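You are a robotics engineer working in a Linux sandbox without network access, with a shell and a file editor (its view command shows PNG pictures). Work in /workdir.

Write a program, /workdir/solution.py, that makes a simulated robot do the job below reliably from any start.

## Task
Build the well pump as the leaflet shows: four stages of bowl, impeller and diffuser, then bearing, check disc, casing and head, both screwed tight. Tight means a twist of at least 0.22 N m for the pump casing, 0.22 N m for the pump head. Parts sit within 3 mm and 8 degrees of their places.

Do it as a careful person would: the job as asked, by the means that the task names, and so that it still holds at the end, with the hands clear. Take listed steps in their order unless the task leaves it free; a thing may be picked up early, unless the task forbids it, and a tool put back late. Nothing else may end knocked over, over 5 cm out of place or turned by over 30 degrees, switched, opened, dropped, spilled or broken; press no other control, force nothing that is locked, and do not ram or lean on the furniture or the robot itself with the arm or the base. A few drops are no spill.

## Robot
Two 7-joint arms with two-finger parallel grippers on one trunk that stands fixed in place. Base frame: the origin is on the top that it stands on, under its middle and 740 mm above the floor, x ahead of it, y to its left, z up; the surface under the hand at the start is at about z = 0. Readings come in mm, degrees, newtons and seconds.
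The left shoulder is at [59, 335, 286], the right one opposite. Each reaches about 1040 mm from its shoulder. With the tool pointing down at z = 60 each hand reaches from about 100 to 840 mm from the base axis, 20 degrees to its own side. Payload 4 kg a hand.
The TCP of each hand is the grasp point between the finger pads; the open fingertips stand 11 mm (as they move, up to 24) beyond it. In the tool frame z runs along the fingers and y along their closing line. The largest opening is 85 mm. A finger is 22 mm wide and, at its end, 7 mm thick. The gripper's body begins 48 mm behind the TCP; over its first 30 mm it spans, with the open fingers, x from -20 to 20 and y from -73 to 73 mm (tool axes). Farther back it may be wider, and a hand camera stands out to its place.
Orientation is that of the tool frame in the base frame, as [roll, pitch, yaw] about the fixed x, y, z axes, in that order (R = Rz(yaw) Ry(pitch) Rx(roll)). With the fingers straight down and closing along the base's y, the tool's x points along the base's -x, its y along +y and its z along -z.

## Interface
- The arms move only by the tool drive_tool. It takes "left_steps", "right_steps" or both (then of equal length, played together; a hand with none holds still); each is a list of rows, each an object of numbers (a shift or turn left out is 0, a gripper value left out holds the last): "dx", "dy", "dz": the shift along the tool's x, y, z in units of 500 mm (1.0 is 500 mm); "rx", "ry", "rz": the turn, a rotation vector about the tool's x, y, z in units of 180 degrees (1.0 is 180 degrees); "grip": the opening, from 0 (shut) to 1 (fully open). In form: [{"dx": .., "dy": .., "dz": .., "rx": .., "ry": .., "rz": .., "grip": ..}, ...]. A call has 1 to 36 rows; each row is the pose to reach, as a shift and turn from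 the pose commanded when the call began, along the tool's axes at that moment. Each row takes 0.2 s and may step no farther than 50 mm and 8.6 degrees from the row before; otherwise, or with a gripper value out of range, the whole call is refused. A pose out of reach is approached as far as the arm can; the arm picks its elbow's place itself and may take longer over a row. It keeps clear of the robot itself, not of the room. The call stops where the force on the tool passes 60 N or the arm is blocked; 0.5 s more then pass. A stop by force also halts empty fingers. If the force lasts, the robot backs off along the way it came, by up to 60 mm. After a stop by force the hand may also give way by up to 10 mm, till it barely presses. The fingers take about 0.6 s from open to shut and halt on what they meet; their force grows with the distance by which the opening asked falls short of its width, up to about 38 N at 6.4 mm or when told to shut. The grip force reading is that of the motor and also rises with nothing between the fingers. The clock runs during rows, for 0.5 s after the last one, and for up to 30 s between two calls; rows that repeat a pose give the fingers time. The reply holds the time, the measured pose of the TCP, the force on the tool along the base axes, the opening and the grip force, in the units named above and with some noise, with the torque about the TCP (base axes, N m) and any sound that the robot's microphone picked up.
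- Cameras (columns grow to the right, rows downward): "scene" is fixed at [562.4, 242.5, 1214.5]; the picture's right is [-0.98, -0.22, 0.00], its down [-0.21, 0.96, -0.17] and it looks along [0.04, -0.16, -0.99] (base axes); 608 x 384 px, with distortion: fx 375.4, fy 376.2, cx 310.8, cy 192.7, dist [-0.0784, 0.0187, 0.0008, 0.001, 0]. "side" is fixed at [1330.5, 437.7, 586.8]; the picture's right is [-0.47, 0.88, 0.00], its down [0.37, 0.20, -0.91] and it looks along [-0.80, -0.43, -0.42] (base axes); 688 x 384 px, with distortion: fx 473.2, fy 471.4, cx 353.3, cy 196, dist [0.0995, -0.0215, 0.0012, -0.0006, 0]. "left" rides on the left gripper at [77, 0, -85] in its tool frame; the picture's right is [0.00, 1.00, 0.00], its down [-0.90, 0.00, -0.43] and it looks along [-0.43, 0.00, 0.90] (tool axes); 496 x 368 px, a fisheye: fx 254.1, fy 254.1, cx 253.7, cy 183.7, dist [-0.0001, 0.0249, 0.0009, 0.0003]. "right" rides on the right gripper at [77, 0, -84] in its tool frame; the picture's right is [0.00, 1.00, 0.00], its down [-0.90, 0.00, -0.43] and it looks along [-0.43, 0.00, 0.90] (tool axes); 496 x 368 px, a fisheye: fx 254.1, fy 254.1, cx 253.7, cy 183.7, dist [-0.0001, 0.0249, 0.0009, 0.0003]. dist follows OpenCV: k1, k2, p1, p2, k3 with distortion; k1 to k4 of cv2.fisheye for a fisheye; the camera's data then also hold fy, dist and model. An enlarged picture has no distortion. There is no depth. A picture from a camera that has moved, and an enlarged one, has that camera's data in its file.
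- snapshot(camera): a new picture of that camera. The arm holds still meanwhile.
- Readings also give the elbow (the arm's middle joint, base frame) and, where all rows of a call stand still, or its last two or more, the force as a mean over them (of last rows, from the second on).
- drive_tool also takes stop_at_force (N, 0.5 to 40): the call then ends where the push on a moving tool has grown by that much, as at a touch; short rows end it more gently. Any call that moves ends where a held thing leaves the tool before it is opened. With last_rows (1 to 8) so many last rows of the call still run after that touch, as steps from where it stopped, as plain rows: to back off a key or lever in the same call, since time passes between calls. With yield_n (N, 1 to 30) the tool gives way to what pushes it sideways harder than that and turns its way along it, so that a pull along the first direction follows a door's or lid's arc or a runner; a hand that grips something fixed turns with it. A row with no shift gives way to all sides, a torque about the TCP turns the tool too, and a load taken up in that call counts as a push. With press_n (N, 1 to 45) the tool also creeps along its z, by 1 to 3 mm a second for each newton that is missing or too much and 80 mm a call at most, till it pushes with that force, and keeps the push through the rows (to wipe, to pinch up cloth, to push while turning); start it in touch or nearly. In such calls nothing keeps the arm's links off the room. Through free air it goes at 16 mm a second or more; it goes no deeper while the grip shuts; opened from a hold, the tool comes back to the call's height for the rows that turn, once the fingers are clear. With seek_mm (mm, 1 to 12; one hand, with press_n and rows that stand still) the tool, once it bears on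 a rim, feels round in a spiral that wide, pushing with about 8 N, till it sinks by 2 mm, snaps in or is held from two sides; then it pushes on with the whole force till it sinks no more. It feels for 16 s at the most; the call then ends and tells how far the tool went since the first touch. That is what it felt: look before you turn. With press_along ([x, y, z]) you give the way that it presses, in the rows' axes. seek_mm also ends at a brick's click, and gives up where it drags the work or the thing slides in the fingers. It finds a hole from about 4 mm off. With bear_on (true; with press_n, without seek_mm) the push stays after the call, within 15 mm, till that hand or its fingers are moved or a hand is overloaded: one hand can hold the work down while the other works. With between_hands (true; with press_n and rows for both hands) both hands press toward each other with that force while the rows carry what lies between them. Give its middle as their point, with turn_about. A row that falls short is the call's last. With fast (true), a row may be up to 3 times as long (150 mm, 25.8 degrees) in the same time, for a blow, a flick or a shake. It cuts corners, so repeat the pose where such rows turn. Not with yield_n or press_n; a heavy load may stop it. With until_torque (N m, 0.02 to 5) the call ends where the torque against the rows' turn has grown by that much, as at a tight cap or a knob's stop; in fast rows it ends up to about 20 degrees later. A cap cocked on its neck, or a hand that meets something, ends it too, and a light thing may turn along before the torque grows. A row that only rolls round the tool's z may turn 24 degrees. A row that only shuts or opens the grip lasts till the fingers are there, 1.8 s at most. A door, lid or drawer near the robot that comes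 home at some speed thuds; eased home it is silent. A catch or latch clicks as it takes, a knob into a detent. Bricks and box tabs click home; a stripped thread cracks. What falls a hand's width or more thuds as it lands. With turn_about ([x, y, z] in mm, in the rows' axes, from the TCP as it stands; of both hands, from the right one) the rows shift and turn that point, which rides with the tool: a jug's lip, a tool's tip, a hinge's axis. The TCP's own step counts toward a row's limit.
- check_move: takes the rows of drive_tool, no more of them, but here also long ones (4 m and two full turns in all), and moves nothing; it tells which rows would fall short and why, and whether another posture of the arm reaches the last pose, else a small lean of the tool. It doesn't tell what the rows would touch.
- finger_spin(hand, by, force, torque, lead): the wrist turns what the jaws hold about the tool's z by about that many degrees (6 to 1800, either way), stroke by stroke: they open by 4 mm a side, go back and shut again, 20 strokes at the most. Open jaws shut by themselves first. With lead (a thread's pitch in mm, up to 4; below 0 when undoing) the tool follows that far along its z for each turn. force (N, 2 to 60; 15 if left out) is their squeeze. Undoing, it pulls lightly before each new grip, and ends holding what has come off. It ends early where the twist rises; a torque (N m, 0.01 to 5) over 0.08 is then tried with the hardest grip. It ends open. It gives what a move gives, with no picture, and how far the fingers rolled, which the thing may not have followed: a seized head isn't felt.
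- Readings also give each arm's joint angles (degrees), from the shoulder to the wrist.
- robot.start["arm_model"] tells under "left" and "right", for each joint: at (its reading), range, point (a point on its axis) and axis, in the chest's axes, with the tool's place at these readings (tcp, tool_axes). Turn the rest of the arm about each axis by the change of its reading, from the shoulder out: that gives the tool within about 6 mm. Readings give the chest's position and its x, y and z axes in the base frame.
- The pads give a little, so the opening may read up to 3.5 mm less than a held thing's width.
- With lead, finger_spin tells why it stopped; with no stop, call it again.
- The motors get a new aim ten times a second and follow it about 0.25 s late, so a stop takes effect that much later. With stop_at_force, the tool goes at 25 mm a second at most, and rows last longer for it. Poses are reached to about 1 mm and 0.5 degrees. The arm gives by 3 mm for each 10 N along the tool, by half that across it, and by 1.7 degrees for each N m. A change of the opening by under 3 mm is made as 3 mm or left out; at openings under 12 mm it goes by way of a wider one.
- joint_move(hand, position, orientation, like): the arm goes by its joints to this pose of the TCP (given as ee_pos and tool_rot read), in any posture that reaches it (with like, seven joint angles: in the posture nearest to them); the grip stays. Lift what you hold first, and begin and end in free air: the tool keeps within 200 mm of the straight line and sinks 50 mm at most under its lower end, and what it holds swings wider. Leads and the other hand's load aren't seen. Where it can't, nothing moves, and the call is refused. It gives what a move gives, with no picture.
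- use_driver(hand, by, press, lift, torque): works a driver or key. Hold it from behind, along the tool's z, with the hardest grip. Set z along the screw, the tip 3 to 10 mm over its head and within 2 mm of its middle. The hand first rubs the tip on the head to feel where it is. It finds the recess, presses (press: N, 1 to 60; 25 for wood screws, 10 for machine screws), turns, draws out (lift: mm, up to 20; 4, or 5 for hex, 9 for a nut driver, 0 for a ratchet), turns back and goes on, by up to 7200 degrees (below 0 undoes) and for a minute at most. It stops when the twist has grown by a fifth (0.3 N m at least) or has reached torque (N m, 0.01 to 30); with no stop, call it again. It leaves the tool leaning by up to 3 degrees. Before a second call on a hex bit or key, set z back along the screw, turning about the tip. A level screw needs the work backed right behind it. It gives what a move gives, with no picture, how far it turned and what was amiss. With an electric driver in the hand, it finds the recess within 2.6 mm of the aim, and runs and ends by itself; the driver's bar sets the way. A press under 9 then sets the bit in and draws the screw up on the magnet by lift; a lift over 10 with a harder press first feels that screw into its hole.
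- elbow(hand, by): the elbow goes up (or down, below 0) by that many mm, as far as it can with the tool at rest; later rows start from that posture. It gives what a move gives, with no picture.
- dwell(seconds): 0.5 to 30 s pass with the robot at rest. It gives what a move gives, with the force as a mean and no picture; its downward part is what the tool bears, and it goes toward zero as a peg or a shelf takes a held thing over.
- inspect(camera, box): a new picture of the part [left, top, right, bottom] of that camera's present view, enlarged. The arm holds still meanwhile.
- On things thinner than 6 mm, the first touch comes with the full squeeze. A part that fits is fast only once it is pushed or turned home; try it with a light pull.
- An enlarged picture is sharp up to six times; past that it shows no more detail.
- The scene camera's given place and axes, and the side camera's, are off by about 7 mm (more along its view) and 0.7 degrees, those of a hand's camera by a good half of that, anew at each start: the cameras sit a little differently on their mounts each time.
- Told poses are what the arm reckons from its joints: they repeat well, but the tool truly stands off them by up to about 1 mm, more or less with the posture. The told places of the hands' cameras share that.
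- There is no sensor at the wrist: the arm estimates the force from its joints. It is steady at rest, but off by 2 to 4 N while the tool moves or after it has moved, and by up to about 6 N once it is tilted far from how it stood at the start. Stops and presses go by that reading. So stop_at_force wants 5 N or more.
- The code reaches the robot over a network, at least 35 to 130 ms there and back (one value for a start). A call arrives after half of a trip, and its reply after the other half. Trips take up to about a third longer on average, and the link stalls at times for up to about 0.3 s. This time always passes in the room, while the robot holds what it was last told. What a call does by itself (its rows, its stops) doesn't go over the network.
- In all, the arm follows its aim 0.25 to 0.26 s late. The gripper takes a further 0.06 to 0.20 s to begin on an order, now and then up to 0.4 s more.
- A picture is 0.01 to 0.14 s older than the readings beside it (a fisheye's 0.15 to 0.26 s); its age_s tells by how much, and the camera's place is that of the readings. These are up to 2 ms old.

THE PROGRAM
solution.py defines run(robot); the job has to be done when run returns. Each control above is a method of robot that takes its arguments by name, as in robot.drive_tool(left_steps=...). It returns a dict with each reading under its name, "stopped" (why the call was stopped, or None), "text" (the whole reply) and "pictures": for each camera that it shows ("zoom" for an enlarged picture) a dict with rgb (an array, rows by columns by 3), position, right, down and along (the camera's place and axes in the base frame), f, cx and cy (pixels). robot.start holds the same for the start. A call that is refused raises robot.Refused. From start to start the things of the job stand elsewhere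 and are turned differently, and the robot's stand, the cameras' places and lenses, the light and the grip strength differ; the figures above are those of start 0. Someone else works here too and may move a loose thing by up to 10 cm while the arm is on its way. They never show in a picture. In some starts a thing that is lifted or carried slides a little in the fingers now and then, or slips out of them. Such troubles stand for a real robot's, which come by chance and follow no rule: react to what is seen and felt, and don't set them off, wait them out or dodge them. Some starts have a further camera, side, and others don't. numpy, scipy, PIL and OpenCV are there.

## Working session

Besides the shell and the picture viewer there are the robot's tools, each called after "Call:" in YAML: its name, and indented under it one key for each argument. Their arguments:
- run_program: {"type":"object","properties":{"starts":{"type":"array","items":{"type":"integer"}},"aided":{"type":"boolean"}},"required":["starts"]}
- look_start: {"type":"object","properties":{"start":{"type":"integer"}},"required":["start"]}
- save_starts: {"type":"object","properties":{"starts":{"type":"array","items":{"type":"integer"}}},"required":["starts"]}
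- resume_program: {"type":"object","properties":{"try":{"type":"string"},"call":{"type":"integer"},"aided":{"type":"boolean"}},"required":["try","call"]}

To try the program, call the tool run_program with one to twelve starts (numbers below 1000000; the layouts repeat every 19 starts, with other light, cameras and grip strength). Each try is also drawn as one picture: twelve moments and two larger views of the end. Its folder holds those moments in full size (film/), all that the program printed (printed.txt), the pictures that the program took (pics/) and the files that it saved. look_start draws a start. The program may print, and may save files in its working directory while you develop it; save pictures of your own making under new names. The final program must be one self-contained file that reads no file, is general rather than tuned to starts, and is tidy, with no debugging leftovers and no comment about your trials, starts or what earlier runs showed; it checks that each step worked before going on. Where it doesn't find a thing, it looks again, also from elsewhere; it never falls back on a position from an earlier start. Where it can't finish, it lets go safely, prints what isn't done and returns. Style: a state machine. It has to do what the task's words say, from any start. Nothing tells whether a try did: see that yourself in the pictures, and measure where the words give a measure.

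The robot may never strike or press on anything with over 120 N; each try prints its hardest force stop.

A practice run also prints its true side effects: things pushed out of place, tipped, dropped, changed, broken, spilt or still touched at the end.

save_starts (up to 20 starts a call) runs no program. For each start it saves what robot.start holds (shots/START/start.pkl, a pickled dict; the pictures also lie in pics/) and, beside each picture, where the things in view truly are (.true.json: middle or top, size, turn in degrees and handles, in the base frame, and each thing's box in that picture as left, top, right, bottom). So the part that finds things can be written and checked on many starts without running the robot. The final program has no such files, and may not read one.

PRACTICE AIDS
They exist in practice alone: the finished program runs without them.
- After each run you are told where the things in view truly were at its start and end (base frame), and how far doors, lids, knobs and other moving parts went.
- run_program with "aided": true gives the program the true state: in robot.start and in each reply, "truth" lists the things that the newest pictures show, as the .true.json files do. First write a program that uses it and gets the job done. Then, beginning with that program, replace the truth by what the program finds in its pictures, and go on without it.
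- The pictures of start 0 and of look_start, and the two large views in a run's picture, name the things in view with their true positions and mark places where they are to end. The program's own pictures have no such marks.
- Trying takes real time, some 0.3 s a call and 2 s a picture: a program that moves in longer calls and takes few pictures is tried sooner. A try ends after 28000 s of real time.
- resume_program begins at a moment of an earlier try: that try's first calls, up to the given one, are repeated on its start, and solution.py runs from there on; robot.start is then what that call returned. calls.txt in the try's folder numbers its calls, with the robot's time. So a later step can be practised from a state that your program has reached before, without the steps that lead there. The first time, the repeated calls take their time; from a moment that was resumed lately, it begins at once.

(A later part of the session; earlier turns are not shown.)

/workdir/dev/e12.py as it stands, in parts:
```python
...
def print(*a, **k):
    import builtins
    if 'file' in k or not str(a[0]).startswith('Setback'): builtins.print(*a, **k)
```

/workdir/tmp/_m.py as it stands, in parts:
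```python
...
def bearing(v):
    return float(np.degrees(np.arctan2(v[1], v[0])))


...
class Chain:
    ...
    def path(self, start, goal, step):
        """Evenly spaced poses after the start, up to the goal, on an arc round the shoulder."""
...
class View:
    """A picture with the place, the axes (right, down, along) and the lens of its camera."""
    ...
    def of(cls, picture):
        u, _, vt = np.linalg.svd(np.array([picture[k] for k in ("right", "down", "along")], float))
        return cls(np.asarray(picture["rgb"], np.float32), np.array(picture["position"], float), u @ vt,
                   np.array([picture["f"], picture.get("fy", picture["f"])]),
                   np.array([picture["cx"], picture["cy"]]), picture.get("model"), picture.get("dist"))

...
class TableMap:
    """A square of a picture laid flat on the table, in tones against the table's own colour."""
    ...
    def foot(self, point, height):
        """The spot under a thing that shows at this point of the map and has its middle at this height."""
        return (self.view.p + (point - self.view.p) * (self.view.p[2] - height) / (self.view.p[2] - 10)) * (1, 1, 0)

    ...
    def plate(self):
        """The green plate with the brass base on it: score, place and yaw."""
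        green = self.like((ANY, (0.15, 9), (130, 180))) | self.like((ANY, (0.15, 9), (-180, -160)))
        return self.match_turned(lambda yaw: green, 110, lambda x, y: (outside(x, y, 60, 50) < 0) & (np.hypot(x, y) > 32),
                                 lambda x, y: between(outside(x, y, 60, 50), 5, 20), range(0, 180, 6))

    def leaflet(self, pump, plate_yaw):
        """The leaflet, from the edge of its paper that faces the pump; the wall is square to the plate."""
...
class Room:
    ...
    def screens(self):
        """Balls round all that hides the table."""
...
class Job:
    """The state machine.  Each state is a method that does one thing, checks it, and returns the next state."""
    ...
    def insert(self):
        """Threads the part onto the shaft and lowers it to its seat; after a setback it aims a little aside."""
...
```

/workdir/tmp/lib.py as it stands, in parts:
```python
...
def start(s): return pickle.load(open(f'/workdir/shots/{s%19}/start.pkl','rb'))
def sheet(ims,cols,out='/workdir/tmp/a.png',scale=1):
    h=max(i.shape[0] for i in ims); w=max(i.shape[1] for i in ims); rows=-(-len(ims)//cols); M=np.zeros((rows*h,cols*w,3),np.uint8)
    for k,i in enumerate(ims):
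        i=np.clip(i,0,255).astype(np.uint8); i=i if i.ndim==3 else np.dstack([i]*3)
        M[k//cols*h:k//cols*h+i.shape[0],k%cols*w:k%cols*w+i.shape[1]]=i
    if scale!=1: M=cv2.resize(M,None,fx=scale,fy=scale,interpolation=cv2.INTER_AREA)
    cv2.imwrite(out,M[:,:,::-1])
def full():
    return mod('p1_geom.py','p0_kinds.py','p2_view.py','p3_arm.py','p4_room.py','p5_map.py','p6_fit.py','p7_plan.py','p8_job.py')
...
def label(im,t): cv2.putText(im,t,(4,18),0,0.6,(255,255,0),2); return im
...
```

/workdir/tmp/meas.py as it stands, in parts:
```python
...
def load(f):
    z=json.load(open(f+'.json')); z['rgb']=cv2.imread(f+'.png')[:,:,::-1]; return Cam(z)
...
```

```bash
cd /workdir && cat dev/p8_job.py
```

```text
# ---------------------------------------------------------------- the job

@dataclass(frozen=True)
class Step:
    """A step of the leaflet: to put a part on with its underside at the seat's height, or to screw it down."""
    kind: Kind
    seat: float
    screw: bool = False

    def __str__(self):
        return f"{'screw down' if self.screw else 'put on'} the {self.kind.name}"


STEPS = [Step(kind, seat + 25 * stage) for stage in range(4) for kind, seat in ((BOWL, 63), (IMPELLER, 66), (DIFFUSER, 74))]
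DISC_STEP = Step(DISC, 175)
STEPS += [Step(BEARING, 163), DISC_STEP, Step(CASING, 61), Step(CASING, 61, True), Step(HEAD, 189), Step(HEAD, 189, True)]
PITCH, THREAD = 2.0, 6.0   # of both screw joints: the advance in one turn, and in all
TIGHT = 0.35               # N m, well over the 0.22 that is asked for
MOST_SETBACKS = 8          # in one step


class Job:
    """The state machine.  Each state is a method that does one thing, checks it, and returns the next state."""

    def __init__(self, robot):
        self.robot = robot
        self.arms = [Arm(robot, side) for side in ("left", "right")]
        self.room = Room(self.arms)
        self.steps = list(STEPS)
        self.arm, self.pick, self.hold = self.arms[0], None, None
        self.scene_shift = np.zeros(3)
        self.upper_end, self.upside_down = None, False   # of the casing: its bearing on the table; in the hand
        self.lost_at, self.lookouts = None, None
        self.tally, self.looks = Counter(), 0            # of setbacks by step; at the present part

    def run(self):
        state = self.find_pump
        while state:
            try:
                if self.hold and not self.is_holding and state not in (self.recover, self.give_up):
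                    raise Trouble("the part is no longer in the hand")
                state = state()
            except (Trouble, self.robot.Refused, ValueError) as trouble:
                print(f"Setback in the step to {self.steps[0]} ({state.__name__}): {trouble}")
                self.tally[self.steps[0]] += 1
                state = self.recover if self.setbacks < MOST_SETBACKS else self.give_up

    @property
    def kind(self):
        return self.steps[0].kind

    @property
    def seat(self):
        return self.steps[0].seat

    @property
    def setbacks(self):
        return self.tally[self.steps[0]]

    @property
    def is_holding(self):
        return self.hold is not None and abs(self.arm.gap - self.hold.width) < 4

    @property
    def height(self):
        """The height of the held part's underside."""
        return self.hold.frame(self.arm)[0][2]

    @property
    def other_arm(self):
        return next(arm for arm in self.arms if arm is not self.arm)

    def use(self, arm):
        """Makes this the working arm; the other one keeps out of its way."""
        if arm is not self.arm:
            self.arm.park()
            self.arm = arm

    def take_up(self, stance):
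        """Gets ready to set out from the stance."""
        self.use(stance.arm)
        if stance.q is PARKED:
            self.arm.park()

    def go_if_clear(self, pose, gap=85):
        """Takes the empty hand over the top to the pose if there is a clear way; tells whether it did."""
        def route(start):
            level = max(pose.p[2], start.p[2], 270)
            return [start.raised_to(level), pose.raised_to(level), pose]

        for stance in Stance.choices(self.arm):
            if self.room.rehearse(stance, [(goal, gap) for goal in route(stance.pose)]):
                self.take_up(stance)
                self.arm.move(*route(self.arm.pose), gap=gap, rest=3)
                return True
        return False

    def reach(self, spot, pose_at, gap=85):
        """Takes either hand to pose_at(az) for some az that it can manage at the spot; tells whether it did."""
        for arm in (self.arm, self.other_arm):
            self.use(arm)
            if any(self.go_if_clear(pose_at(arm.radial(spot) + turned), gap) for turned in (0, 30, -30, 60, -60, 100, -100)):
                arm.settle()
                return True
        return False

    def look_round(self, missing=None):
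        view = self.arm.look()
        self.room.notice(view, view.p, min(view.p[2], 450), missing)

    def scene(self, box=None):
        picture = (self.robot.inspect(camera="scene", box=box)["pictures"]["zoom"] if box
                   else self.robot.snapshot(camera="scene")["pictures"]["scene"])
        view = View.of(picture)
        return replace(view, p=view.p + self.scene_shift)

    # ------------------------------------------------------------ getting to know the table

    def find_pump(self):
        for arm in self.arms:
            arm.park()
        for look in (self.scene, *(arm.look for arm in self.arms)):
            table = TableMap(look(), (450, 0), 660, self.room.screens(), cell=4.0)
            score, pump, yaw = table.plate()
            if score > 0.45:
                score, leaflet = table.leaflet(pump, yaw)
                self.room.pump, self.room.leaflet = at_height(pump, 0), leaflet if score > 0.35 else None
                return self.calibrate
        raise Trouble("the base is not to be seen")

    def calibrate(self):
        """Each hand's camera measures the base, and with it its own place on the hand."""
        room = self.room
        for arm in reversed(self.arms):
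            if arm.pump is not None:
                continue
            self.use(arm)
            views, score, way = [], 0, np.sign(arm.chain.shoulder[1])
            for turned in (20, 70, -50, -20, 45, -75):
                az = arm.radial(room.pump) + way * (turned + 7 * self.setbacks)
                if len(views) < 3 and self.go_if_clear(arm.over(room.pump, 360, az, 35)):
                    if score < 0.4:
                        wide = arm.look()
                        score, pump, yaw = TableMap(wide, wide.p, 160, []).plate()
                    views += [arm.look(pump, 95)] if score >= 0.4 else []
            if len(views) < 2:
                raise Trouble("the base was not seen from enough sides")
            mount, pump, yaw, share = calibrate(views, pump, yaw)
            if share < 0.55:
                raise Trouble("the base does not look as it should")
            arm.mount, arm.pump, arm.shaft_yaw = mount, pump, yaw
            self.scene_shift = self.scene_shift + pump - room.pump
            if room.leaflet:
                room.leaflet.foot += pump - room.pump
            room.pump, room.plate_yaw = pump, yaw
        return self.survey

    def survey(self):
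        """Lists the loose parts from the scene camera and both hands' cameras."""
        for arm in self.arms:
            arm.park()
        whole = self.scene()
        for middle in product((200, 700), (-400, 0, 400), (0,)):
            corners = whole.project(middle + grid(999, 300 * X, 300 * Y))
            low, high = (np.clip(end, 0, whole.size - 1) for end in (corners.min(0), corners.max(0)))
            if (high - low).min() > 40:
                self.room.notice(self.scene([int(v) for v in (*low, *high)]), middle, 320)
        for arm in (self.other_arm, self.arm):
            self.use(arm)
            self.look_round()
        return self.choose if self.lost_at is None else self.look_for_lost

    def look_for_lost(self):
        """Looks where a part left the hand."""
        spot, self.lost_at = self.lost_at, None
        if self.reach(spot, lambda az: self.arm.over(spot, 420, az, 30)):
            self.look_round()
            if len(self.candidates()) < sum(step.kind is self.kind and not step.screw for step in self.steps):
                self.look_round(self.kind)
        return self.probe if norm((spot - self.room.pump)[:2]) < 60 else self.review

    def search(self):
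        """Looks at the next stretch of the table for a part of the wanted kind, or a trace of one."""
        if self.lookouts is None:
            self.lookouts = [self.room.pump + radius * heading(angle + 15.0 * self.setbacks)
                             for radius, step in ((200, 72), (450, 36)) for angle in range(0, 360, step)]
            return self.survey
        while self.lookouts:
            spot = self.lookouts.pop(0)
            if self.reach(spot, lambda az: self.arm.over(spot, 420, az, 30)):
                self.look_round(self.kind)
                return self.choose
        self.lost_at = self.room.pump
        raise Trouble("no such part is to be seen")

    # ------------------------------------------------------------ taking a part

    def candidates(self):
        return [part for part in self.room.parts if part.kind is self.kind and len(self.room.failures_at(part)) < 3]

    def plan(self, parts, onward, seat=None):
        """Finds a way to take one of the parts and go on with it; tells whether there is one."""
        now, *parked = Stance.choices(self.arm)
        stances = [now, Stance.parked(self.other_arm), *parked]
        _, self.pick = plan_pick(self.room, stances, parts, lambda *held: onward(self.room, *held, seat), self.upper_end)
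        return self.pick is not None

    def choose(self):
        """Settles what to take next: a part for the pump, else one to set straight, else one that is in the way."""
        parts = self.candidates()
        if not parts:
            return self.search
        ready = [part for part in parts if not part.is_fallen]
        if self.plan(ready, plan_dock, self.seat):
            return self.approach
        if not all(part.measured for part in parts):
            return self.look_closer
        if self.plan(parts, plan_put_down, self.seat):
            return self.approach
        for margin in (15, 45, 90):
            if self.plan([other for other in self.room.parts if other not in parts and not self.room.failures_at(other)
                          and any(part.distance(other.p) < other.kind.radius + margin for part in parts)], plan_put_down):
                return self.approach
        self.room.parts = [part for part in self.room.parts if part not in parts]
        raise Trouble("there is no room to take it")

    def examine(self, part):
        """Measures the part and its neighbours from where the hand hovers; returns it as it now lies, or None."""
        room, arm, kind = self.room, self.arm, part.kind
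        self.looks += 1
        if self.looks > 16:
            raise Trouble("no such part could be taken")
        self.look_round()
        seen = min((new for new in room.parts if new.kind is kind and norm(new.p - part.p) < 2.2 * kind.doubt),
                   key=lambda new: norm(new.p - part.p), default=None)
        if seen is None:
            return None
        view = arm.look(at_height(seen.p, kind.radius / 2), max(kind.radius, kind.height / 2) + kind.doubt + 6)
        found = fit_posture(view, seen if kind is CASING else replace(seen, yaw=part.yaw))
        room.parts.remove(seen)
        if found.score < 0.58:
            room.failures += [(seen.p, arm.pose.az)] * (1 if seen.score > 0.4 else 3)
            return None
        room.parts.append(found)
        return found

    def look_closer(self):
        part = max((part for part in self.candidates() if not part.measured), key=lambda part: part.score)
        if self.reach(part.p, lambda az: self.arm.lookout(part, az)):
            self.examine(part)
        else:
            self.room.failures += [(part.p, 0.0)] * 3
        return self.choose

    def approach(self):
        """Hovers over the chosen part and sees whether it can be taken as planned."""
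        pick = self.pick
        self.take_up(pick.start)
        self.arm.move(*pick.approach(self.arm.pose), gap=85, rest=3)
        if pick.part.measured:
            return self.grasp
        self.arm.settle()
        part = self.examine(pick.part)
        if part is None or norm(part.p - pick.part.p) > 25 or part.is_fallen != pick.part.is_fallen:
            return self.choose
        alike = part.axes[:, 2] @ pick.part.axes[:, 2]
        if (abs(alike) if part.kind is CASING else alike) < 0.9:
            return self.choose
        self.pick = replace(pick, part=part, az=pick.az + (wrap(part.yaw - pick.az, 180) if part.tilt % 180 else 0))
        route = [(pose, pick.hold.opening) for pose in (self.pick.hover, self.pick.grasp)]
        return self.grasp if self.room.rehearse(Stance.now(self.arm), route, part) else self.choose

    def grasp(self):
        arm, pick = self.arm, self.pick
        self.room.failures.append((pick.part.p, pick.az))
        pick.part.measured = False
        arm.move(pick.hover, pick.grasp.shifted(pick.depth * UP), gap=pick.hold.opening, rest=2)
        if arm.feel(-pick.depth * UP, 10, 5.0):
            raise Trouble("the fingers met something on their way down")
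        arm.settle()
        arm.grip(0)
        if abs(arm.gap - pick.hold.width) > 3.5:
            raise Trouble(f"the fingers shut to {arm.gap:.0f} mm")
        self.hold, self.upside_down = pick.hold, False
        self.room.parts.remove(pick.part)
        self.room.failures.pop()
        arm.move(self.hold.aloft(arm.pose))
        return self.carry if self.hold.kind is self.kind else self.put_down

    # ------------------------------------------------------------ putting it on

    def gauge(self):
        """Measures how the part sits in the hand; tells whether the picture was clear."""
        arm, kind = self.arm, self.kind
        p, axes = self.hold.frame(arm)
        view = arm.look(p + axes[:, 2] * kind.circles[0][1], kind.radius + 10)
        shifts = grid(0.7, 6 * axes[:, 0], 0.7 * axes[:, 1], 6 * axes[:, 2])
        p, axes, share = fit_round(view, kind, p, axes, shifts, (3, 1, 3, 0.05, 0.05), kind.width)
        if share < 0.4:
            return False
        twist = bore_twist(view, p, axes) if kind is IMPELLER else 0.0
        self.hold = replace(self.hold, offset=arm.axes.T @ (p - arm.p), twist=twist)
        return True

    def carry(self):
        """Brings the part over the shaft, upright and turned to fit."""
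        arm = self.arm
        for _ in range(2 if self.kind is IMPELLER else 1):
            _, az = plan_dock(self.room, Stance.now(arm), self.hold, self.seat)
            if az is None:
                return self.put_down
            arm.move(self.hold.upright(arm.pump, self.hold.carry, az), rest=3)
            if not self.gauge():
                return self.put_down
        return self.insert

    def lower(self, to, force, step):
        """Lowers the part until its underside is at this height; tells whether it met something first."""
        return self.arm.feel(min(to - self.height, -0.5) * UP, force, step)

    def insert(self):
        """Threads the part onto the shaft and lowers it to its seat; after a setback it aims a little aside."""
        arm, hold, az = self.arm, self.hold, self.arm.pose.az
        if self.kind is IMPELLER:
            az += wrap(arm.shaft_yaw - hold.twist - az, 60)
        aim = arm.pump + (0.7 * heading(135.0 * self.setbacks) if self.setbacks > 1 else 0)
        arm.move(hold.upright(aim, max(SHAFT_TOP, self.room.built) + 6, az))
        arm.settle()
        if self.kind is IMPELLER:
            self.lower(SHAFT_TOP - 4, 12, 1.5)
            return self.push_home
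        for _ in range(3):
            if not self.lower(self.seat + 6, 12, 5.0):
                self.lower(self.seat - 10, 10, 1.0)
            if self.height > self.seat + 4.5:
                arm.seek()
            if self.height < self.seat + 4.5:
                return self.check
        raise Trouble(f"it sticks {self.height - self.seat:.0f} mm over its seat")

    def push_home(self):
        """Pushes the impeller down the shaft, on which it is a close fit.

        The arm gives way askew under the push, which would cant the impeller in the fingers.
        So it goes in short steps, and each takes away the sideways force that the last one left.
        """
        arm, unloaded, most = self.arm, self.arm.force, 40.0
        for _ in range(70):
            load, left = arm.force - unloaded, self.height - self.seat
            if load[2] > (40 if left > 3 else most) or left < -8:
                break
            most = min(load[2] + 12, 40) if left > 3 else most
            step = 6.0 if left > 10 and self.height < SHAFT_TOP - 25 else 2.5
            arm.run([arm.pose.shifted(0.35 * at_height(load, 0) - step * UP)] * 2)
        arm.move(replace(arm.pose, p=arm.p))
        if self.height > SHAFT_TOP - 18:
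            raise Trouble("it does not go onto the shaft")
        return self.check

    def measure(self, kind, low, high):
        """The height of such a part on the pump, looked for between these heights; None if it is not in the middle."""
        arm = self.arm
        p = at_height(arm.pump, (low + high) / 2)
        view = arm.look(p + kind.circles[0][1] * UP, kind.radius + 12)
        shifts = grid(0.7, 3 * X, 3 * Y, (high - low) / 2 * UP)
        p, _, share = fit_round(view, kind, p, turn(arm.pose.az * UP), shifts, (2, 2, 1 if kind is DISC else 20, 0.05, 0.05), arm.gap)
        return p[2] if share > 0.3 and norm((p - arm.pump)[:2]) < 2.8 else None

    def check(self):
        """Lets go and sees whether the part rests on its seat."""
        arm = self.arm
        arm.grip(self.hold.opening)
        height = self.measure(self.kind, self.height - 5, self.height + (9 if self.kind is IMPELLER else 5))
        if height is None or height > self.seat + 2.3:
            if self.kind is not IMPELLER:
                arm.grip(0)
            raise Trouble("it does not rest on its seat")
        if self.kind is CASING and height < self.seat - THREAD / 2:
            arm.grip(0)
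            self.upside_down = True
            self.lift()
            return self.put_down
        arm.move(self.hold.aloft(arm.pose).shifted(25 * UP))
        self.hold = None
        self.room.built = max(self.room.built, self.seat + self.kind.height)
        return self.advance

    def tighten(self):
        """Screws the part down from above until the twist rises, and sees that it has gone home."""
        if not self.reach(self.room.pump, lambda az: Pose(at_height(self.arm.pump, 280), az, 0.0), 76):
            raise Trouble("no hand can get over the pump")
        arm, rolled, stopped = self.arm, 0.0, None
        if arm.feel((self.seat + (131 if self.kind is CASING else 29) - 280) * UP, 10, 5.0):
            raise Trouble("the fingers met something on their way down")
        for _ in range(3):
            if not stopped:
                reply = arm.spin(by=1440, force=25, lead=PITCH, torque=TIGHT)
                rolled, stopped = rolled + reply["fingers rolled"], reply["stopped"]
        if not stopped or "twist" not in stopped:
            raise Trouble(stopped or "the thread does not take")
        arm.grip(85)
        height = self.measure(self.kind, self.seat - 12, self.seat + 3)
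        if rolled < 720 if height is None else height > self.seat - THREAD + 2.8:
            arm.spin(by=-rolled - 90, force=40)
            raise Trouble("it is cocked on its thread")
        arm.move(arm.pose.raised_to(290))
        return self.advance

    def advance(self):
        self.steps.pop(0)
        self.looks, self.lookouts = 0, None
        if not self.steps:
            return self.finish
        return self.tighten if self.steps[0].screw else self.choose

    def finish(self):
        self.park()
        print("The pump is built and screwed tight.")

    # ------------------------------------------------------------ when something goes wrong

    def lift(self):
        """Raises the held part clear of the pump, by feel while it is on the shaft."""
        if self.hold.docks and self.height < SHAFT_TOP + 20 and self.arm.feel((SHAFT_TOP + 20 - self.height) * UP, 40, 5.0):
            self.arm.grip(self.hold.opening)
            raise Trouble("it cannot be drawn off")
        self.arm.move(self.hold.aloft(self.arm.pose))

    def put_down(self):
        """Sets the held part on a free spot, upright or nearer to it, to be taken afresh."""
        arm, hold, stance = self.arm, self.hold, Stance.now(self.arm)
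        place = hold.kind is self.kind and plan_put_down(self.room, stance, hold, self.seat)[1]
        place = place or plan_put_down(self.room, stance, hold)[1]
        if not place:
            raise Trouble("there is no free spot for it")
        down, part = place
        arm.move(hold.aloft(down), down.shifted(60 * UP))
        self.room.parts.append(part)
        if arm.feel(-50 * UP, 10, 5.0):
            raise Trouble("the spot is not free")
        arm.feel(-18 * UP, 7, 1.0)
        arm.grip(hold.opening)
        if hold.kind is CASING and (self.upside_down or self.upper_end is not None):
            self.upper_end = part.yaw + 180 * self.upside_down
        self.hold = None
        arm.move(hold.aloft(down))
        return self.review

    def review(self):
        """Sees whether the check disc, which only lies on the bearing, is still there for the casing to go over it."""
        pump, seat = self.room.pump, DISC_STEP.seat
        if (self.kind is CASING and self.reach(pump, lambda az: self.arm.over(pump, 370, az, 30))
                and self.measure(DISC, seat - 3, seat + 3) is None):
            self.steps.insert(0, DISC_STEP)
            self.room.built, self.lost_at = seat + 5, pump
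            raise Trouble("it has left its seat")
        return self.choose

    def probe(self):
        """Feels for a lost part on the pump, and takes hold of it if it is there."""
        hold = Hold.on(self.kind, 70 if self.kind is CASING else 30)
        _, az = plan_dock(self.room, Stance.now(self.arm), hold, self.seat)
        if az is None or not self.go_if_clear(hold.upright(self.arm.pump, CARRY + 10, az), hold.opening):
            return self.review
        arm = self.arm
        arm.settle()
        if arm.feel((self.seat - CARRY - 7) * UP, 8, 4.0):
            arm.move(arm.pose.shifted(2 * UP))
        arm.grip(0)
        if abs(arm.gap - hold.width) > 3:
            arm.grip(hold.opening)
            arm.move(hold.aloft(arm.pose))
            return self.review
        self.hold, self.upside_down = hold, False
        if self.kind is IMPELLER:
            return self.push_home
        self.lift()
        return self.carry

    def recover(self):
        """Takes stock after a setback."""
        arm = self.arm
        arm.read(self.robot.dwell(seconds=2))
        self.looks, self.lookouts = 0, None
        if self.is_holding:
            self.lift()
            return self.put_down
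        if self.hold:
            self.lost_at, self.hold, self.upper_end = at_height(arm.p, 0), None, None
        if self.room.pump is None:
            return self.find_pump
        if any(arm.pump is None for arm in self.arms):
            return self.calibrate
        arm.grip(max(arm.gap + 8, 28))
        if self.setbacks % 3 == 0:
            self.room.failures.clear()
        if self.steps[0].screw:
            arm.park()
            return self.tighten
        return self.survey

    def park(self):
        for arm in (self.arm, self.other_arm):
            with suppress(Trouble, self.robot.Refused):
                arm.park()

    def give_up(self):
        """Sets down what is held, takes the hands away and tells what is left to do."""
        with suppress(Trouble, self.robot.Refused):
            if self.is_holding:
                self.lift()
                self.put_down()
        with suppress(Trouble, self.robot.Refused):
            if self.is_holding:
                self.arm.feel(-self.arm.p[2] * UP, 8, 3.0)
            self.arm.grip(self.arm.gap + 12)
        self.park()
        print("Not done: " + "; ".join(map(str, self.steps)) + ".")


def run(robot):
    Job(robot).run()
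```

```bash
cd /workdir && cat tmp/lib.py; echo ------; cat tmp/y11.py; echo ------; cat tmp/y14.py; echo ------; cat dev/dbg.py; echo -----; cat dev/e12.py; ls shots | tr '\n' ' '; ls runs | tail -30 | tr '\n' ' '; nproc
```

```text
import sys,json,glob,pickle,importlib.util,numpy as np,cv2
np.set_printoptions(precision=1,suppress=True,linewidth=200)
def mod(*files):
    import types
    m=types.ModuleType('sol'); sys.modules['sol']=m
    src=''.join(open('/workdir/dev/'+f).read()+'\n\n' for f in files); open('/workdir/tmp/_m.py','w').write(src)
    exec(compile(src,'/workdir/tmp/_m.py','exec'),m.__dict__); return m
def pic(f):
    f=f.replace('.png','').replace('.json',''); z=json.load(open(f+'.json')); z['rgb']=cv2.imread(f+'.png')[:,:,::-1]; return z
def pics(run,pat='*'): return sorted(f for f in glob.glob(f'/workdir/runs/{run}/pics/{pat}.png'))
def truth(s):
    th={}
    for f in glob.glob(f'/workdir/shots/{s%19}/pics/*.true.json'):
        for t in json.load(open(f))['things']: th[(t['name'],tuple(t['centre']))]=t
    return list(th.values())
def start(s): return pickle.load(open(f'/workdir/shots/{s%19}/start.pkl','rb'))
def sheet(ims,cols,out='/workdir/tmp/a.png',scale=1):
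    h=max(i.shape[0] for i in ims); w=max(i.shape[1] for i in ims); rows=-(-len(ims)//cols); M=np.zeros((rows*h,cols*w,3),np.uint8)
    for k,i in enumerate(ims):
        i=np.clip(i,0,255).astype(np.uint8); i=i if i.ndim==3 else np.dstack([i]*3)
        M[k//cols*h:k//cols*h+i.shape[0],k%cols*w:k%cols*w+i.shape[1]]=i
    if scale!=1: M=cv2.resize(M,None,fx=scale,fy=scale,interpolation=cv2.INTER_AREA)
    cv2.imwrite(out,M[:,:,::-1])
def full():
    return mod('p1_geom.py','p0_kinds.py','p2_view.py','p3_arm.py','p4_room.py','p5_map.py','p6_fit.py','p7_plan.py','p8_job.py')
def fits(S,run):
    out=[]
    with open(f'/workdir/runs/{run}/fits.pkl','rb') as f:
        while True:
            try: d=pickle.load(f)
            except EOFError: return out
            d['run']=run; out.append(d)
def view(S,d): return S.View(cv2.imdecode(d['png'],1).astype(np.float32),**d['view'])
def kinds(S): return {k.name:k for k in (S.BOWL,S.IMPELLER,S.DIFFUSER,S.BEARING,S.DISC,S.HEAD,S.CASING)}
def dots(v,pts,im=None,col=(255,0,255)):
    im=v.rgb.astype(np.uint8).copy() if im is None else im
    for q in v.project(pts): cv2.circle(im,(int(q[0]+.5),int(q[1]+.5)),1,col,-1)
    return im
def label(im,t): cv2.putText(im,t,(4,18),0,0.6,(255,255,0),2); return im
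def overlay(S,d,v=None):
    v=v or view(S,d); k=kinds(S)[d['kind']]; O=np.vstack([S.circle(*e,count=24) for e in k.circles])
    return label(dots(v,S.placed(O,*d['out'][:2])[:,0]),f"{d['run'][:3]}/{d['run'][9:]} c{d['call']} {d['tag']} {d['out'][2]:.2f}")
------
import sys,os; sys.path.insert(0,'/workdir/tmp')
from lib import *
S=full()
class R: pass
for run in sys.argv[1:]:
    run=os.path.basename(run); s=int(run.split('start')[1]); r=R(); r.start=start(s); j=S.Job(r)
    for a in j.arms: a.q=S.PARKED
    P=[f for f in pics(run) if '/000_' not in f]; o=[]
    for f in [[f for f in P if 'scene' in f][0]]+[f for f in P if 'left' in f or 'right' in f][2:4]:
        v=S.View.of(pic(f)); M=S.TableMap(v,[450,0],660,j.room.screens(),cell=4.)
        if 'scene' in f: sp,p,y=M.plate()
        sc,L=M.leaflet(p,y); o.append(f"{sc:.2f} {L.foot[0]:4.0f} {L.foot[1]:4.0f} {S.bearing(L.back):4.0f} d{(L.foot-p)@L.back:.0f}")
    print(s,f'{sp:.2f}',' | '.join(o))
------
import sys; sys.path.insert(0,'/workdir/tmp')
from lib import *
S=full(); K=kinds(S); ims=[]; D=[]
for run in sorted(glob.glob('/workdir/runs/03[145]_*')):
    run=run.split('/')[-1]
    for d in fits(S,run):
        if d['tag']=='posture':
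            k=K[d['kind']]; c=[t for t in d['truth'] or [] if k.name in t['name'] and np.linalg.norm((np.array(t['centre'])-d['p0'])[:2])<k.doubt+14 and 0<t['centre'][2]<75]
            d['t']=c[0] if c else None; D.append(d)
pickle.dump(D,open('/workdir/tmp/post.pkl','wb'))
bad=[d for d in D if d['out'][3]>=0.58 and (d['t'] is None or abs(d['t']['tilt']-abs(d['out'][2]))>20 and d['kind']!='casing') and d['truth']]
bad=[d for d in bad if d['out'][3]<0.8 or d['t']]
print(len(D),len(bad))
for d in bad[::max(1,len(bad)//18)][:18]:
    ims.append(label(cv2.resize(view(S,d).rgb.astype(np.uint8),(250,250)),f"{d['run'][9:]} {d['kind'][:4]} {d['out'][2]:.0f} {d['out'][3]:.2f} {d['t'] and d['t']['tilt']}"))
sheet(ims,6)
------
import time as _t, pickle as _pk, os as _os
np.set_printoptions(precision=1, suppress=True, linewidth=220)
_LOG = open('log.txt', 'w'); _J = [None]; _last = {}; _FITS = []; _N = [0, 0]
def _log(*a): print(f"[{_N[0]} {_last.get('time', 0):.0f}s]", *a, file=_LOG, flush=True)
class _Spy:
    def __init__(s, r): s._r = r; s.start = r.start; s.Refused = r.Refused
    def __getattr__(s, k):
        f = getattr(s._r, k)
        def g(**kw):
            r = f(**kw); _N[0] += 1; _last.update({k: v for k, v in r.items() if k != 'pictures'})
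            if r.get('pictures') and k in ('snapshot', 'inspect'): _N[1] += 1
            ex = [l for l in r['text'].split('\n') if not l.startswith(('left_', 'right_', 'chest', 'time', 'Picture', 'picture')) and 'as was asked' not in l and 'joints allow' not in l and 'so far' not in l and l.strip()]
            if ex and k not in ('snapshot', 'inspect'): _log('   text', k, str(ex)[:300])
            return r
        return g
def _wrap_state(name):
    f = getattr(Job, name)
    def g(self):
        a = self.arm; _log(name, 18 - len(self.steps), self.steps and self.kind.name, a.side[0], a.p, f'az {a.pose.az:.0f} lean {a.pose.lean:.0f} gap {a.gap}')
        t = _t.process_time()
        try: r = f(self)
        except Exception as e: _log('   !!', repr(e)[:250], self.arm.p, self.arm.gap, self.arm.q); raise
        if name == 'choose' and self.pick: k = self.pick; _log('   pick', k.start.arm.side, k.part.p, k.part.kind.name, f'az {k.az:.0f} lean {k.lean} up {k.hold.lean:.0f} cpu {_t.process_time() - t:.1f}')
        if name == 'calibrate': _log('   cal', *[(a.mount.round(2).tolist(), a.pump.round(2).tolist(), round(a.shaft_yaw, 2)) for a in self.arms], self.room.leaflet)
        if name == 'survey': _log('   parts', [(p.kind.name[:4], int(p.p[0]), int(p.p[1])) for p in self.room.parts])
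        return r
    g.__name__ = name; setattr(Job, name, g)
for _n in 'find_pump calibrate survey search choose approach grasp carry insert check tighten finish put_down recover give_up inspect_pump look_closer look_for_lost probe push_home review'.split():
    if hasattr(Job, _n): _wrap_state(_n)
def _keep(tag, view, **kw):
    _FITS.append(dict(tag=tag, call=_N[0], state=_J[0] and len(_J[0].steps), view=dict(p=view.p, axes=view.axes, focal=view.focal, middle=view.middle, model=view.model, dist=view.dist), png=cv2.imencode('.png', view.rgb.astype(np.uint8))[1], truth=_last.get('truth'), arm=(_J[0].arm.p, _J[0].arm.axes, _J[0].arm.gap), **kw))
    with open('fits.pkl', 'ab') as f: _pk.dump(_FITS.pop(), f)
def _near(name, p):
    c = [t for t in _last.get('truth') or [] if name in t['name']]
    return [(t['centre'], t['yaw'], t['tilt']) for t in sorted(c, key=lambda t: norm(np.array(t['centre']) - p))[:1]]
_fr = fit_round
def fit_round(view, kind, p, axes, *a, **k):
    import sys
    r = _fr(view, kind, p, axes, *a, **k); tag = sys._getframe(1).f_code.co_name
    if tag == 'fit_posture': return r
    _log('   fit', tag, kind.name, r[0], 'd', (r[0] - p) @ axes, 't', turn_of(axes.T @ r[1]), f'share {r[2]:.2f}', _near(kind.name, r[0]))
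    _keep(tag, view, kind=kind.name, p0=p, axes0=axes, out=r, args=(a, k) if tag != 'approach' else None); return r
_fp = fit_posture
def fit_posture(view, part):
    r = _fp(view, part); _log('   posture', part.kind.name, part.p, '->', r.p, f'yaw {r.yaw:.0f} tilt {r.tilt:.0f} score {r.score:.2f}', _near(part.kind.name, r.p))
    _keep('posture', view, kind=part.kind.name, p0=part.p, yaw0=part.yaw, out=(r.p, r.yaw, r.tilt, r.score)); return r
_send = Arm.send
def _s2(self, origin, axes, poses, *a, **k):
    q0 = self.q; r = _send(self, origin, axes, poses, *a, **k)
    if len(poses) > 4 and not r:
        with open('moves.pkl', 'ab') as f: _pk.dump((self.side, q0, [(p.p, p.az, p.lean) for p in poses], self.q, _N[0]), f)
    return r
Arm.send = _s2
_cal = calibrate
def calibrate(*a):
    r = _cal(*a); _log(f'   share {r[3]:.2f} views {len(a[0])}'); return r
_feel = Arm.feel
def _f2(self, shift, force, step):
    r = _feel(self, shift, force, step); j = _J[0]
    if r or j.hold: _log('   feel', shift[2].round(1), force, r, 'F', self.force, 'part', j.hold and self.pump is not None and j.hold.frame(self)[0] - self.pump)
    return r
Arm.feel = _f2
_notice = Room.notice
def _n2(self, view, middle, reach, missing=None):
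    old = list(self.parts); _notice(self, view, middle, reach, missing)
    _log('   traces' if missing else '   seen', [(p.kind.name[:4], int(p.p[0]), int(p.p[1]), round(float(p.score), 2)) for p in self.parts if p not in old and (not missing or p.kind is missing)])
    _keep('notice', view, middle=middle, reach=reach, balls=self.screens(), leaflet=self.leaflet and (self.leaflet.foot, self.leaflet.back, self.leaflet.wall))
Room.notice = _n2
def run(robot):
    t = _t.time(); _J[0] = j = Job(_Spy(robot)); j.run(); _log('end', _N, f'real {_t.time() - t:.0f}s cpu {_t.process_time():.0f}')

_run = Arm.run
def _r2(self, poses, gap=None):
    _run(self, poses, gap)
    if len(poses) == 2 and _J[0].hold and _J[0].hold.kind is IMPELLER and poses[0] is poses[1]: _PUSH.append(f'{_J[0].height:.0f}/{self.force[2]:.0f}/{norm(self.force[:2]):.0f}')
    elif _PUSH: _log('   push', *_PUSH); _PUSH.clear()
_PUSH = []; Arm.run = _r2
_seek = Arm.seek
def _k2(self):
    _seek(self); _log('   seek', self.force, _J[0].hold.frame(self)[0] - self.pump, self.gap)
Arm.seek = _k2
-----
_done = set(); _rng = []
_carry = Job.carry
def _c2(self):
    arm, step = self.arm, self.steps[0]
    if not _rng: _rng.append(np.random.default_rng(int(abs(arm.mount[0]) * 1e5)))
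    rng = _rng[0]
    if step in _done: return _carry(self)
    _done.add(step)
    _, az = plan_dock(self.room, Stance.now(arm), self.hold, self.seat)
    if az is None or rng.random() < (0.5 if step.kind in (BOWL, IMPELLER, DIFFUSER) else 0): return _carry(self)
    poses = arm.chain.path(arm.pose, self.hold.upright(arm.pump, self.hold.carry, az), 45.0)[:33]
    k = rng.integers(len(poses)); poses = (poses + [poses[-1]] * 2)[:k + 3]; rows = []
    for i, pose in enumerate(poses):
        nb = [*(arm.pose.axes.T @ (pose.p - arm.pose.p) / 500), *(turn_of(arm.pose.axes.T @ pose.axes) / 180)]
        rows.append(dict(zip(("dx", "dy", "dz", "rx", "ry", "rz"), map(float, nb)), grip=(self.hold.width + 14) / 85 if i >= k else 0.0))
    arm.read(self.robot.drive_tool(**{arm.side + '_steps': rows})); arm.adopt()
    _log('DROP', step.kind.name, arm.p - arm.pump)
    raise Trouble('T')
_c2.__name__ = 'carry'; Job.carry = _c2
def print(*a, **k):
    import builtins
    if 'file' in k or not str(a[0]).startswith('Setback'): builtins.print(*a, **k)
0 1 10 11 12 13 14 15 16 17 18 2 3 4 5 57 58 59 6 60 61 62 63 64 65 66 67 68 69 7 70 71 72 73 74 75 76 8 9 029_start16 030_start16 031_start0 031_start12 031_start14 031_start15 031_start16 031_start17 032_start14 033_start16 034_start20 034_start21 034_start22 034_start23 034_start24 034_start25 034_start26 034_start27 034_start28 034_start29 034_start30 034_start32 035_start38 035_start41 035_start50 035_start52 035_start53 035_start54 035_start55 035_start56 2
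```

```bash
cd /workdir && cat > tmp/z1.py <<'E'
import sys,os; sys.path.insert(0,'/workdir/tmp')
from lib import *
S=full()
class R: pass
for s in list(range(19))+list(range(57,77)):
    r=R(); r.start=pickle.load(open(f'/workdir/shots/{s}/start.pkl','rb')); j=S.Job(r)
    th={}
    for f in glob.glob(f'/workdir/shots/{s}/pics/*.true.json'):
        for t in json.load(open(f))['things']: th[t['name']]=t
    v=S.View.of(r.start['pictures']['scene']); M=S.TableMap(v,[450,0],660,j.room.screens(),cell=4.)
    sp,p,y=M.plate(); sc,L=M.leaflet(p,y)
    lf=[t for n,t in th.items() if 'leaf' in n]
    print(s,f'plate {sp:.2f} {p[:2]} y{y:.0f} | {sc:.2f} {L.foot[0]:4.0f} {L.foot[1]:4.0f} {S.bearing(L.back):4.0f} d{(L.foot-p)@L.back:.0f}', [(t['centre'],t['yaw']) for t in lf], 'cam', v.p)
print(list(th))
E
python3 tmp/z1.py
```

```text
0 plate 0.76 [486.  12.] y0 | 0.77  711 -268  -87 d292 [] cam [ 562.4  242.5 1214.5]
1 plate 0.78 [334. -60.] y90 | 0.76  583  109    3 d258 [] cam [ -27.2  -51.2 1142.2]
2 plate 0.78 [306. -60.] y90 | 0.75  592  142   -3 d275 [] cam [ -56.7 -104.8 1162.5]
3 plate 0.69 [342.  32.] y90 | 0.72  594  205    0 d252 [] cam [ 610.7  145.3 1166. ]
4 plate 0.73 [278. -20.] y90 | 0.63  696  143  -51 d136 [] cam [  29.4 -198.6 1146.7]
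5 plate 0.73 [350. -72.] y90 | 0.73  586   85    6 d251 [] cam [ 638.3  -69.7 1193.7]
6 plate 0.73 [334.  60.] y90 | 0.73  611  278    0 d277 [] cam [ 460.1   25.9 1187.2]
7 plate 0.79 [294.  -4.] y90 | 0.68   -2  408  168 d375 [] cam [ -33.4  -40.2 1123. ]
8 plate 0.71 [350.  56.] y90 | 0.68  616  267   -6 d243 [] cam [ -88.6  -20.2 1145.6]
9 plate 0.77 [334.  24.] y90 | 0.50  724  393   75 d457 [] cam [-135.   220.5 1485.6]
10 plate 0.76 [346.  -8.] y90 | 0.74  614  250   -3 d254 [] cam [ 612.6  -38.6 1205.9]
11 plate 0.76 [290.  12.] y90 | 0.45  707  187  -45 d171 [] cam [  89.6 -138.3 1198.3]
12 plate 0.73 [342.  44.] y90 | 0.67  599  223    3 d266 [] cam [  11.  -118.7 1118. ]
13 plate 0.78 [338. -56.] y90 | 0.41  595  137   -3 d247 [] cam [-162.4  -37.  1465. ]
14 plate 0.66 [362. -64.] y90 | 0.76  618  205    3 d269 [] cam [ 672.6    1.2 1475.5]
15 plate 0.79 [346. 132.] y90 | 0.76  569  359    0 d223 [] cam [ 175.1   24.9 1159.1]
16 plate 0.79 [498.  16.] y0 | 0.76  744 -240  -84 d281 [] cam [ 526.1  283.7 1183.9]
17 plate 0.79 [466.   8.] y0 | 0.79  720 -261  -93 d255 [] cam [ 452.4  445.4 1513.1]
18 plate 0.76 [338. -88.] y90 | 0.49  600  146    0 d262 [] cam [-140.2  -36.9 1148.6]
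57 plate 0.77 [482. -16.] y0 | 0.75  702 -305  -90 d289 [] cam [ 649.6  296.1 1191.9]
58 plate 0.75 [338. -56.] y90 | 0.74  592  110    3 d262 [] cam [ -40.2 -156.9 1132.2]
59 plate 0.75 [294. -64.] y90 | 0.44  718   86  -54 d128 [] cam [ 252.9 -143.6 1204.8]
60 plate 0.79 [378.  36.] y90 | 0.77  631  209    0 d253 [] cam [ 502.9    6.1 1548.7]
61 plate 0.76 [286. -12.] y90 | 0.69  -22  283  171 d350 [] cam [ -16.   -11.8 1157.8]
62 plate 0.71 [322. -68.] y90 | 0.75  561   88    3 d247 [] cam [ 664.9   47.  1185.1]
63 plate 0.76 [358.  24.] y90 | 0.24  802   -1   69 d136 [] cam [ -70.7   88.3 1125.6]
64 plate 0.77 [290. -12.] y90 | 0.72  579  130    3 d296 [] cam [  -5.3 -119.8 1129.7]
65 plate 0.77 [334.  60.] y90 | 0.71  603  310   -6 d242 [] cam [ -39.6  120.3 1171.9]
66 plate 0.23 [334.  44.] y90 | 0.73  579  284   -6 d219 [] cam [ 355.   257.8 1553.9]
67 plate 0.63 [354.  -4.] y90 | 0.72  630  268   -6 d246 [] cam [ 638.2 -288.1 1540. ]
68 plate 0.79 [294.  -4.] y90 | 0.77  568  198    3 d284 [] cam [ -98.6  -35.5 1149.7]
69 plate 0.75 [358.  32.] y90 | 0.46  443  354  144 d121 [] cam [ -64.7  120.5 1103.7]
70 plate 0.67 [326. -76.] y90 | 0.75  581  125   -3 d245 [] cam [ 666.8   -2.5 1511.2]
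71 plate 0.64 [342. -68.] y90 | 0.74  602  197    3 d273 [] cam [ 640.2   82.4 1115.1]
72 plate 0.78 [350. 140.] y90 | 0.77  575  366    0 d225 [] cam [ 409.9  127.6 1172.6]
73 plate 0.77 [478.  -4.] y0 | 0.77  715 -270  -84 d289 [] cam [ 571.   371.9 1157.7]
74 plate 0.80 [510.  28.] y0 | 0.80  763 -240  -93 d255 [] cam [ 672.  412. 1509.]
75 plate 0.78 [330. -60.] y90 | 0.43  653   81  -36 d178 [] cam [-130.1  -37.  1152.8]
76 plate 0.74 [466.  12.] y0 | 0.75  681 -272  -87 d295 [] cam [ 787.3  248.  1165.8]
['pump bowl', 'pump impeller', 'pump diffuser', 'top bearing', 'check disc', 'pump casing', 'pump head']
```

```bash
cd /workdir && cat > tmp/z2.py <<'E'
import sys,os; sys.path.insert(0,'/workdir/tmp')
from lib import *
ims=[]
for s in [4,7,9,11,59,61,63,66,69,75,13,18]:
    st=pickle.load(open(f'/workdir/shots/{s}/start.pkl','rb'))
    ims.append(label(cv2.resize(np.array(st['pictures']['scene']['rgb']).astype(np.uint8),(480,320)),str(s)))
sheet(ims,3)
E
python3 tmp/z2.py
```

```text
(no output)
```

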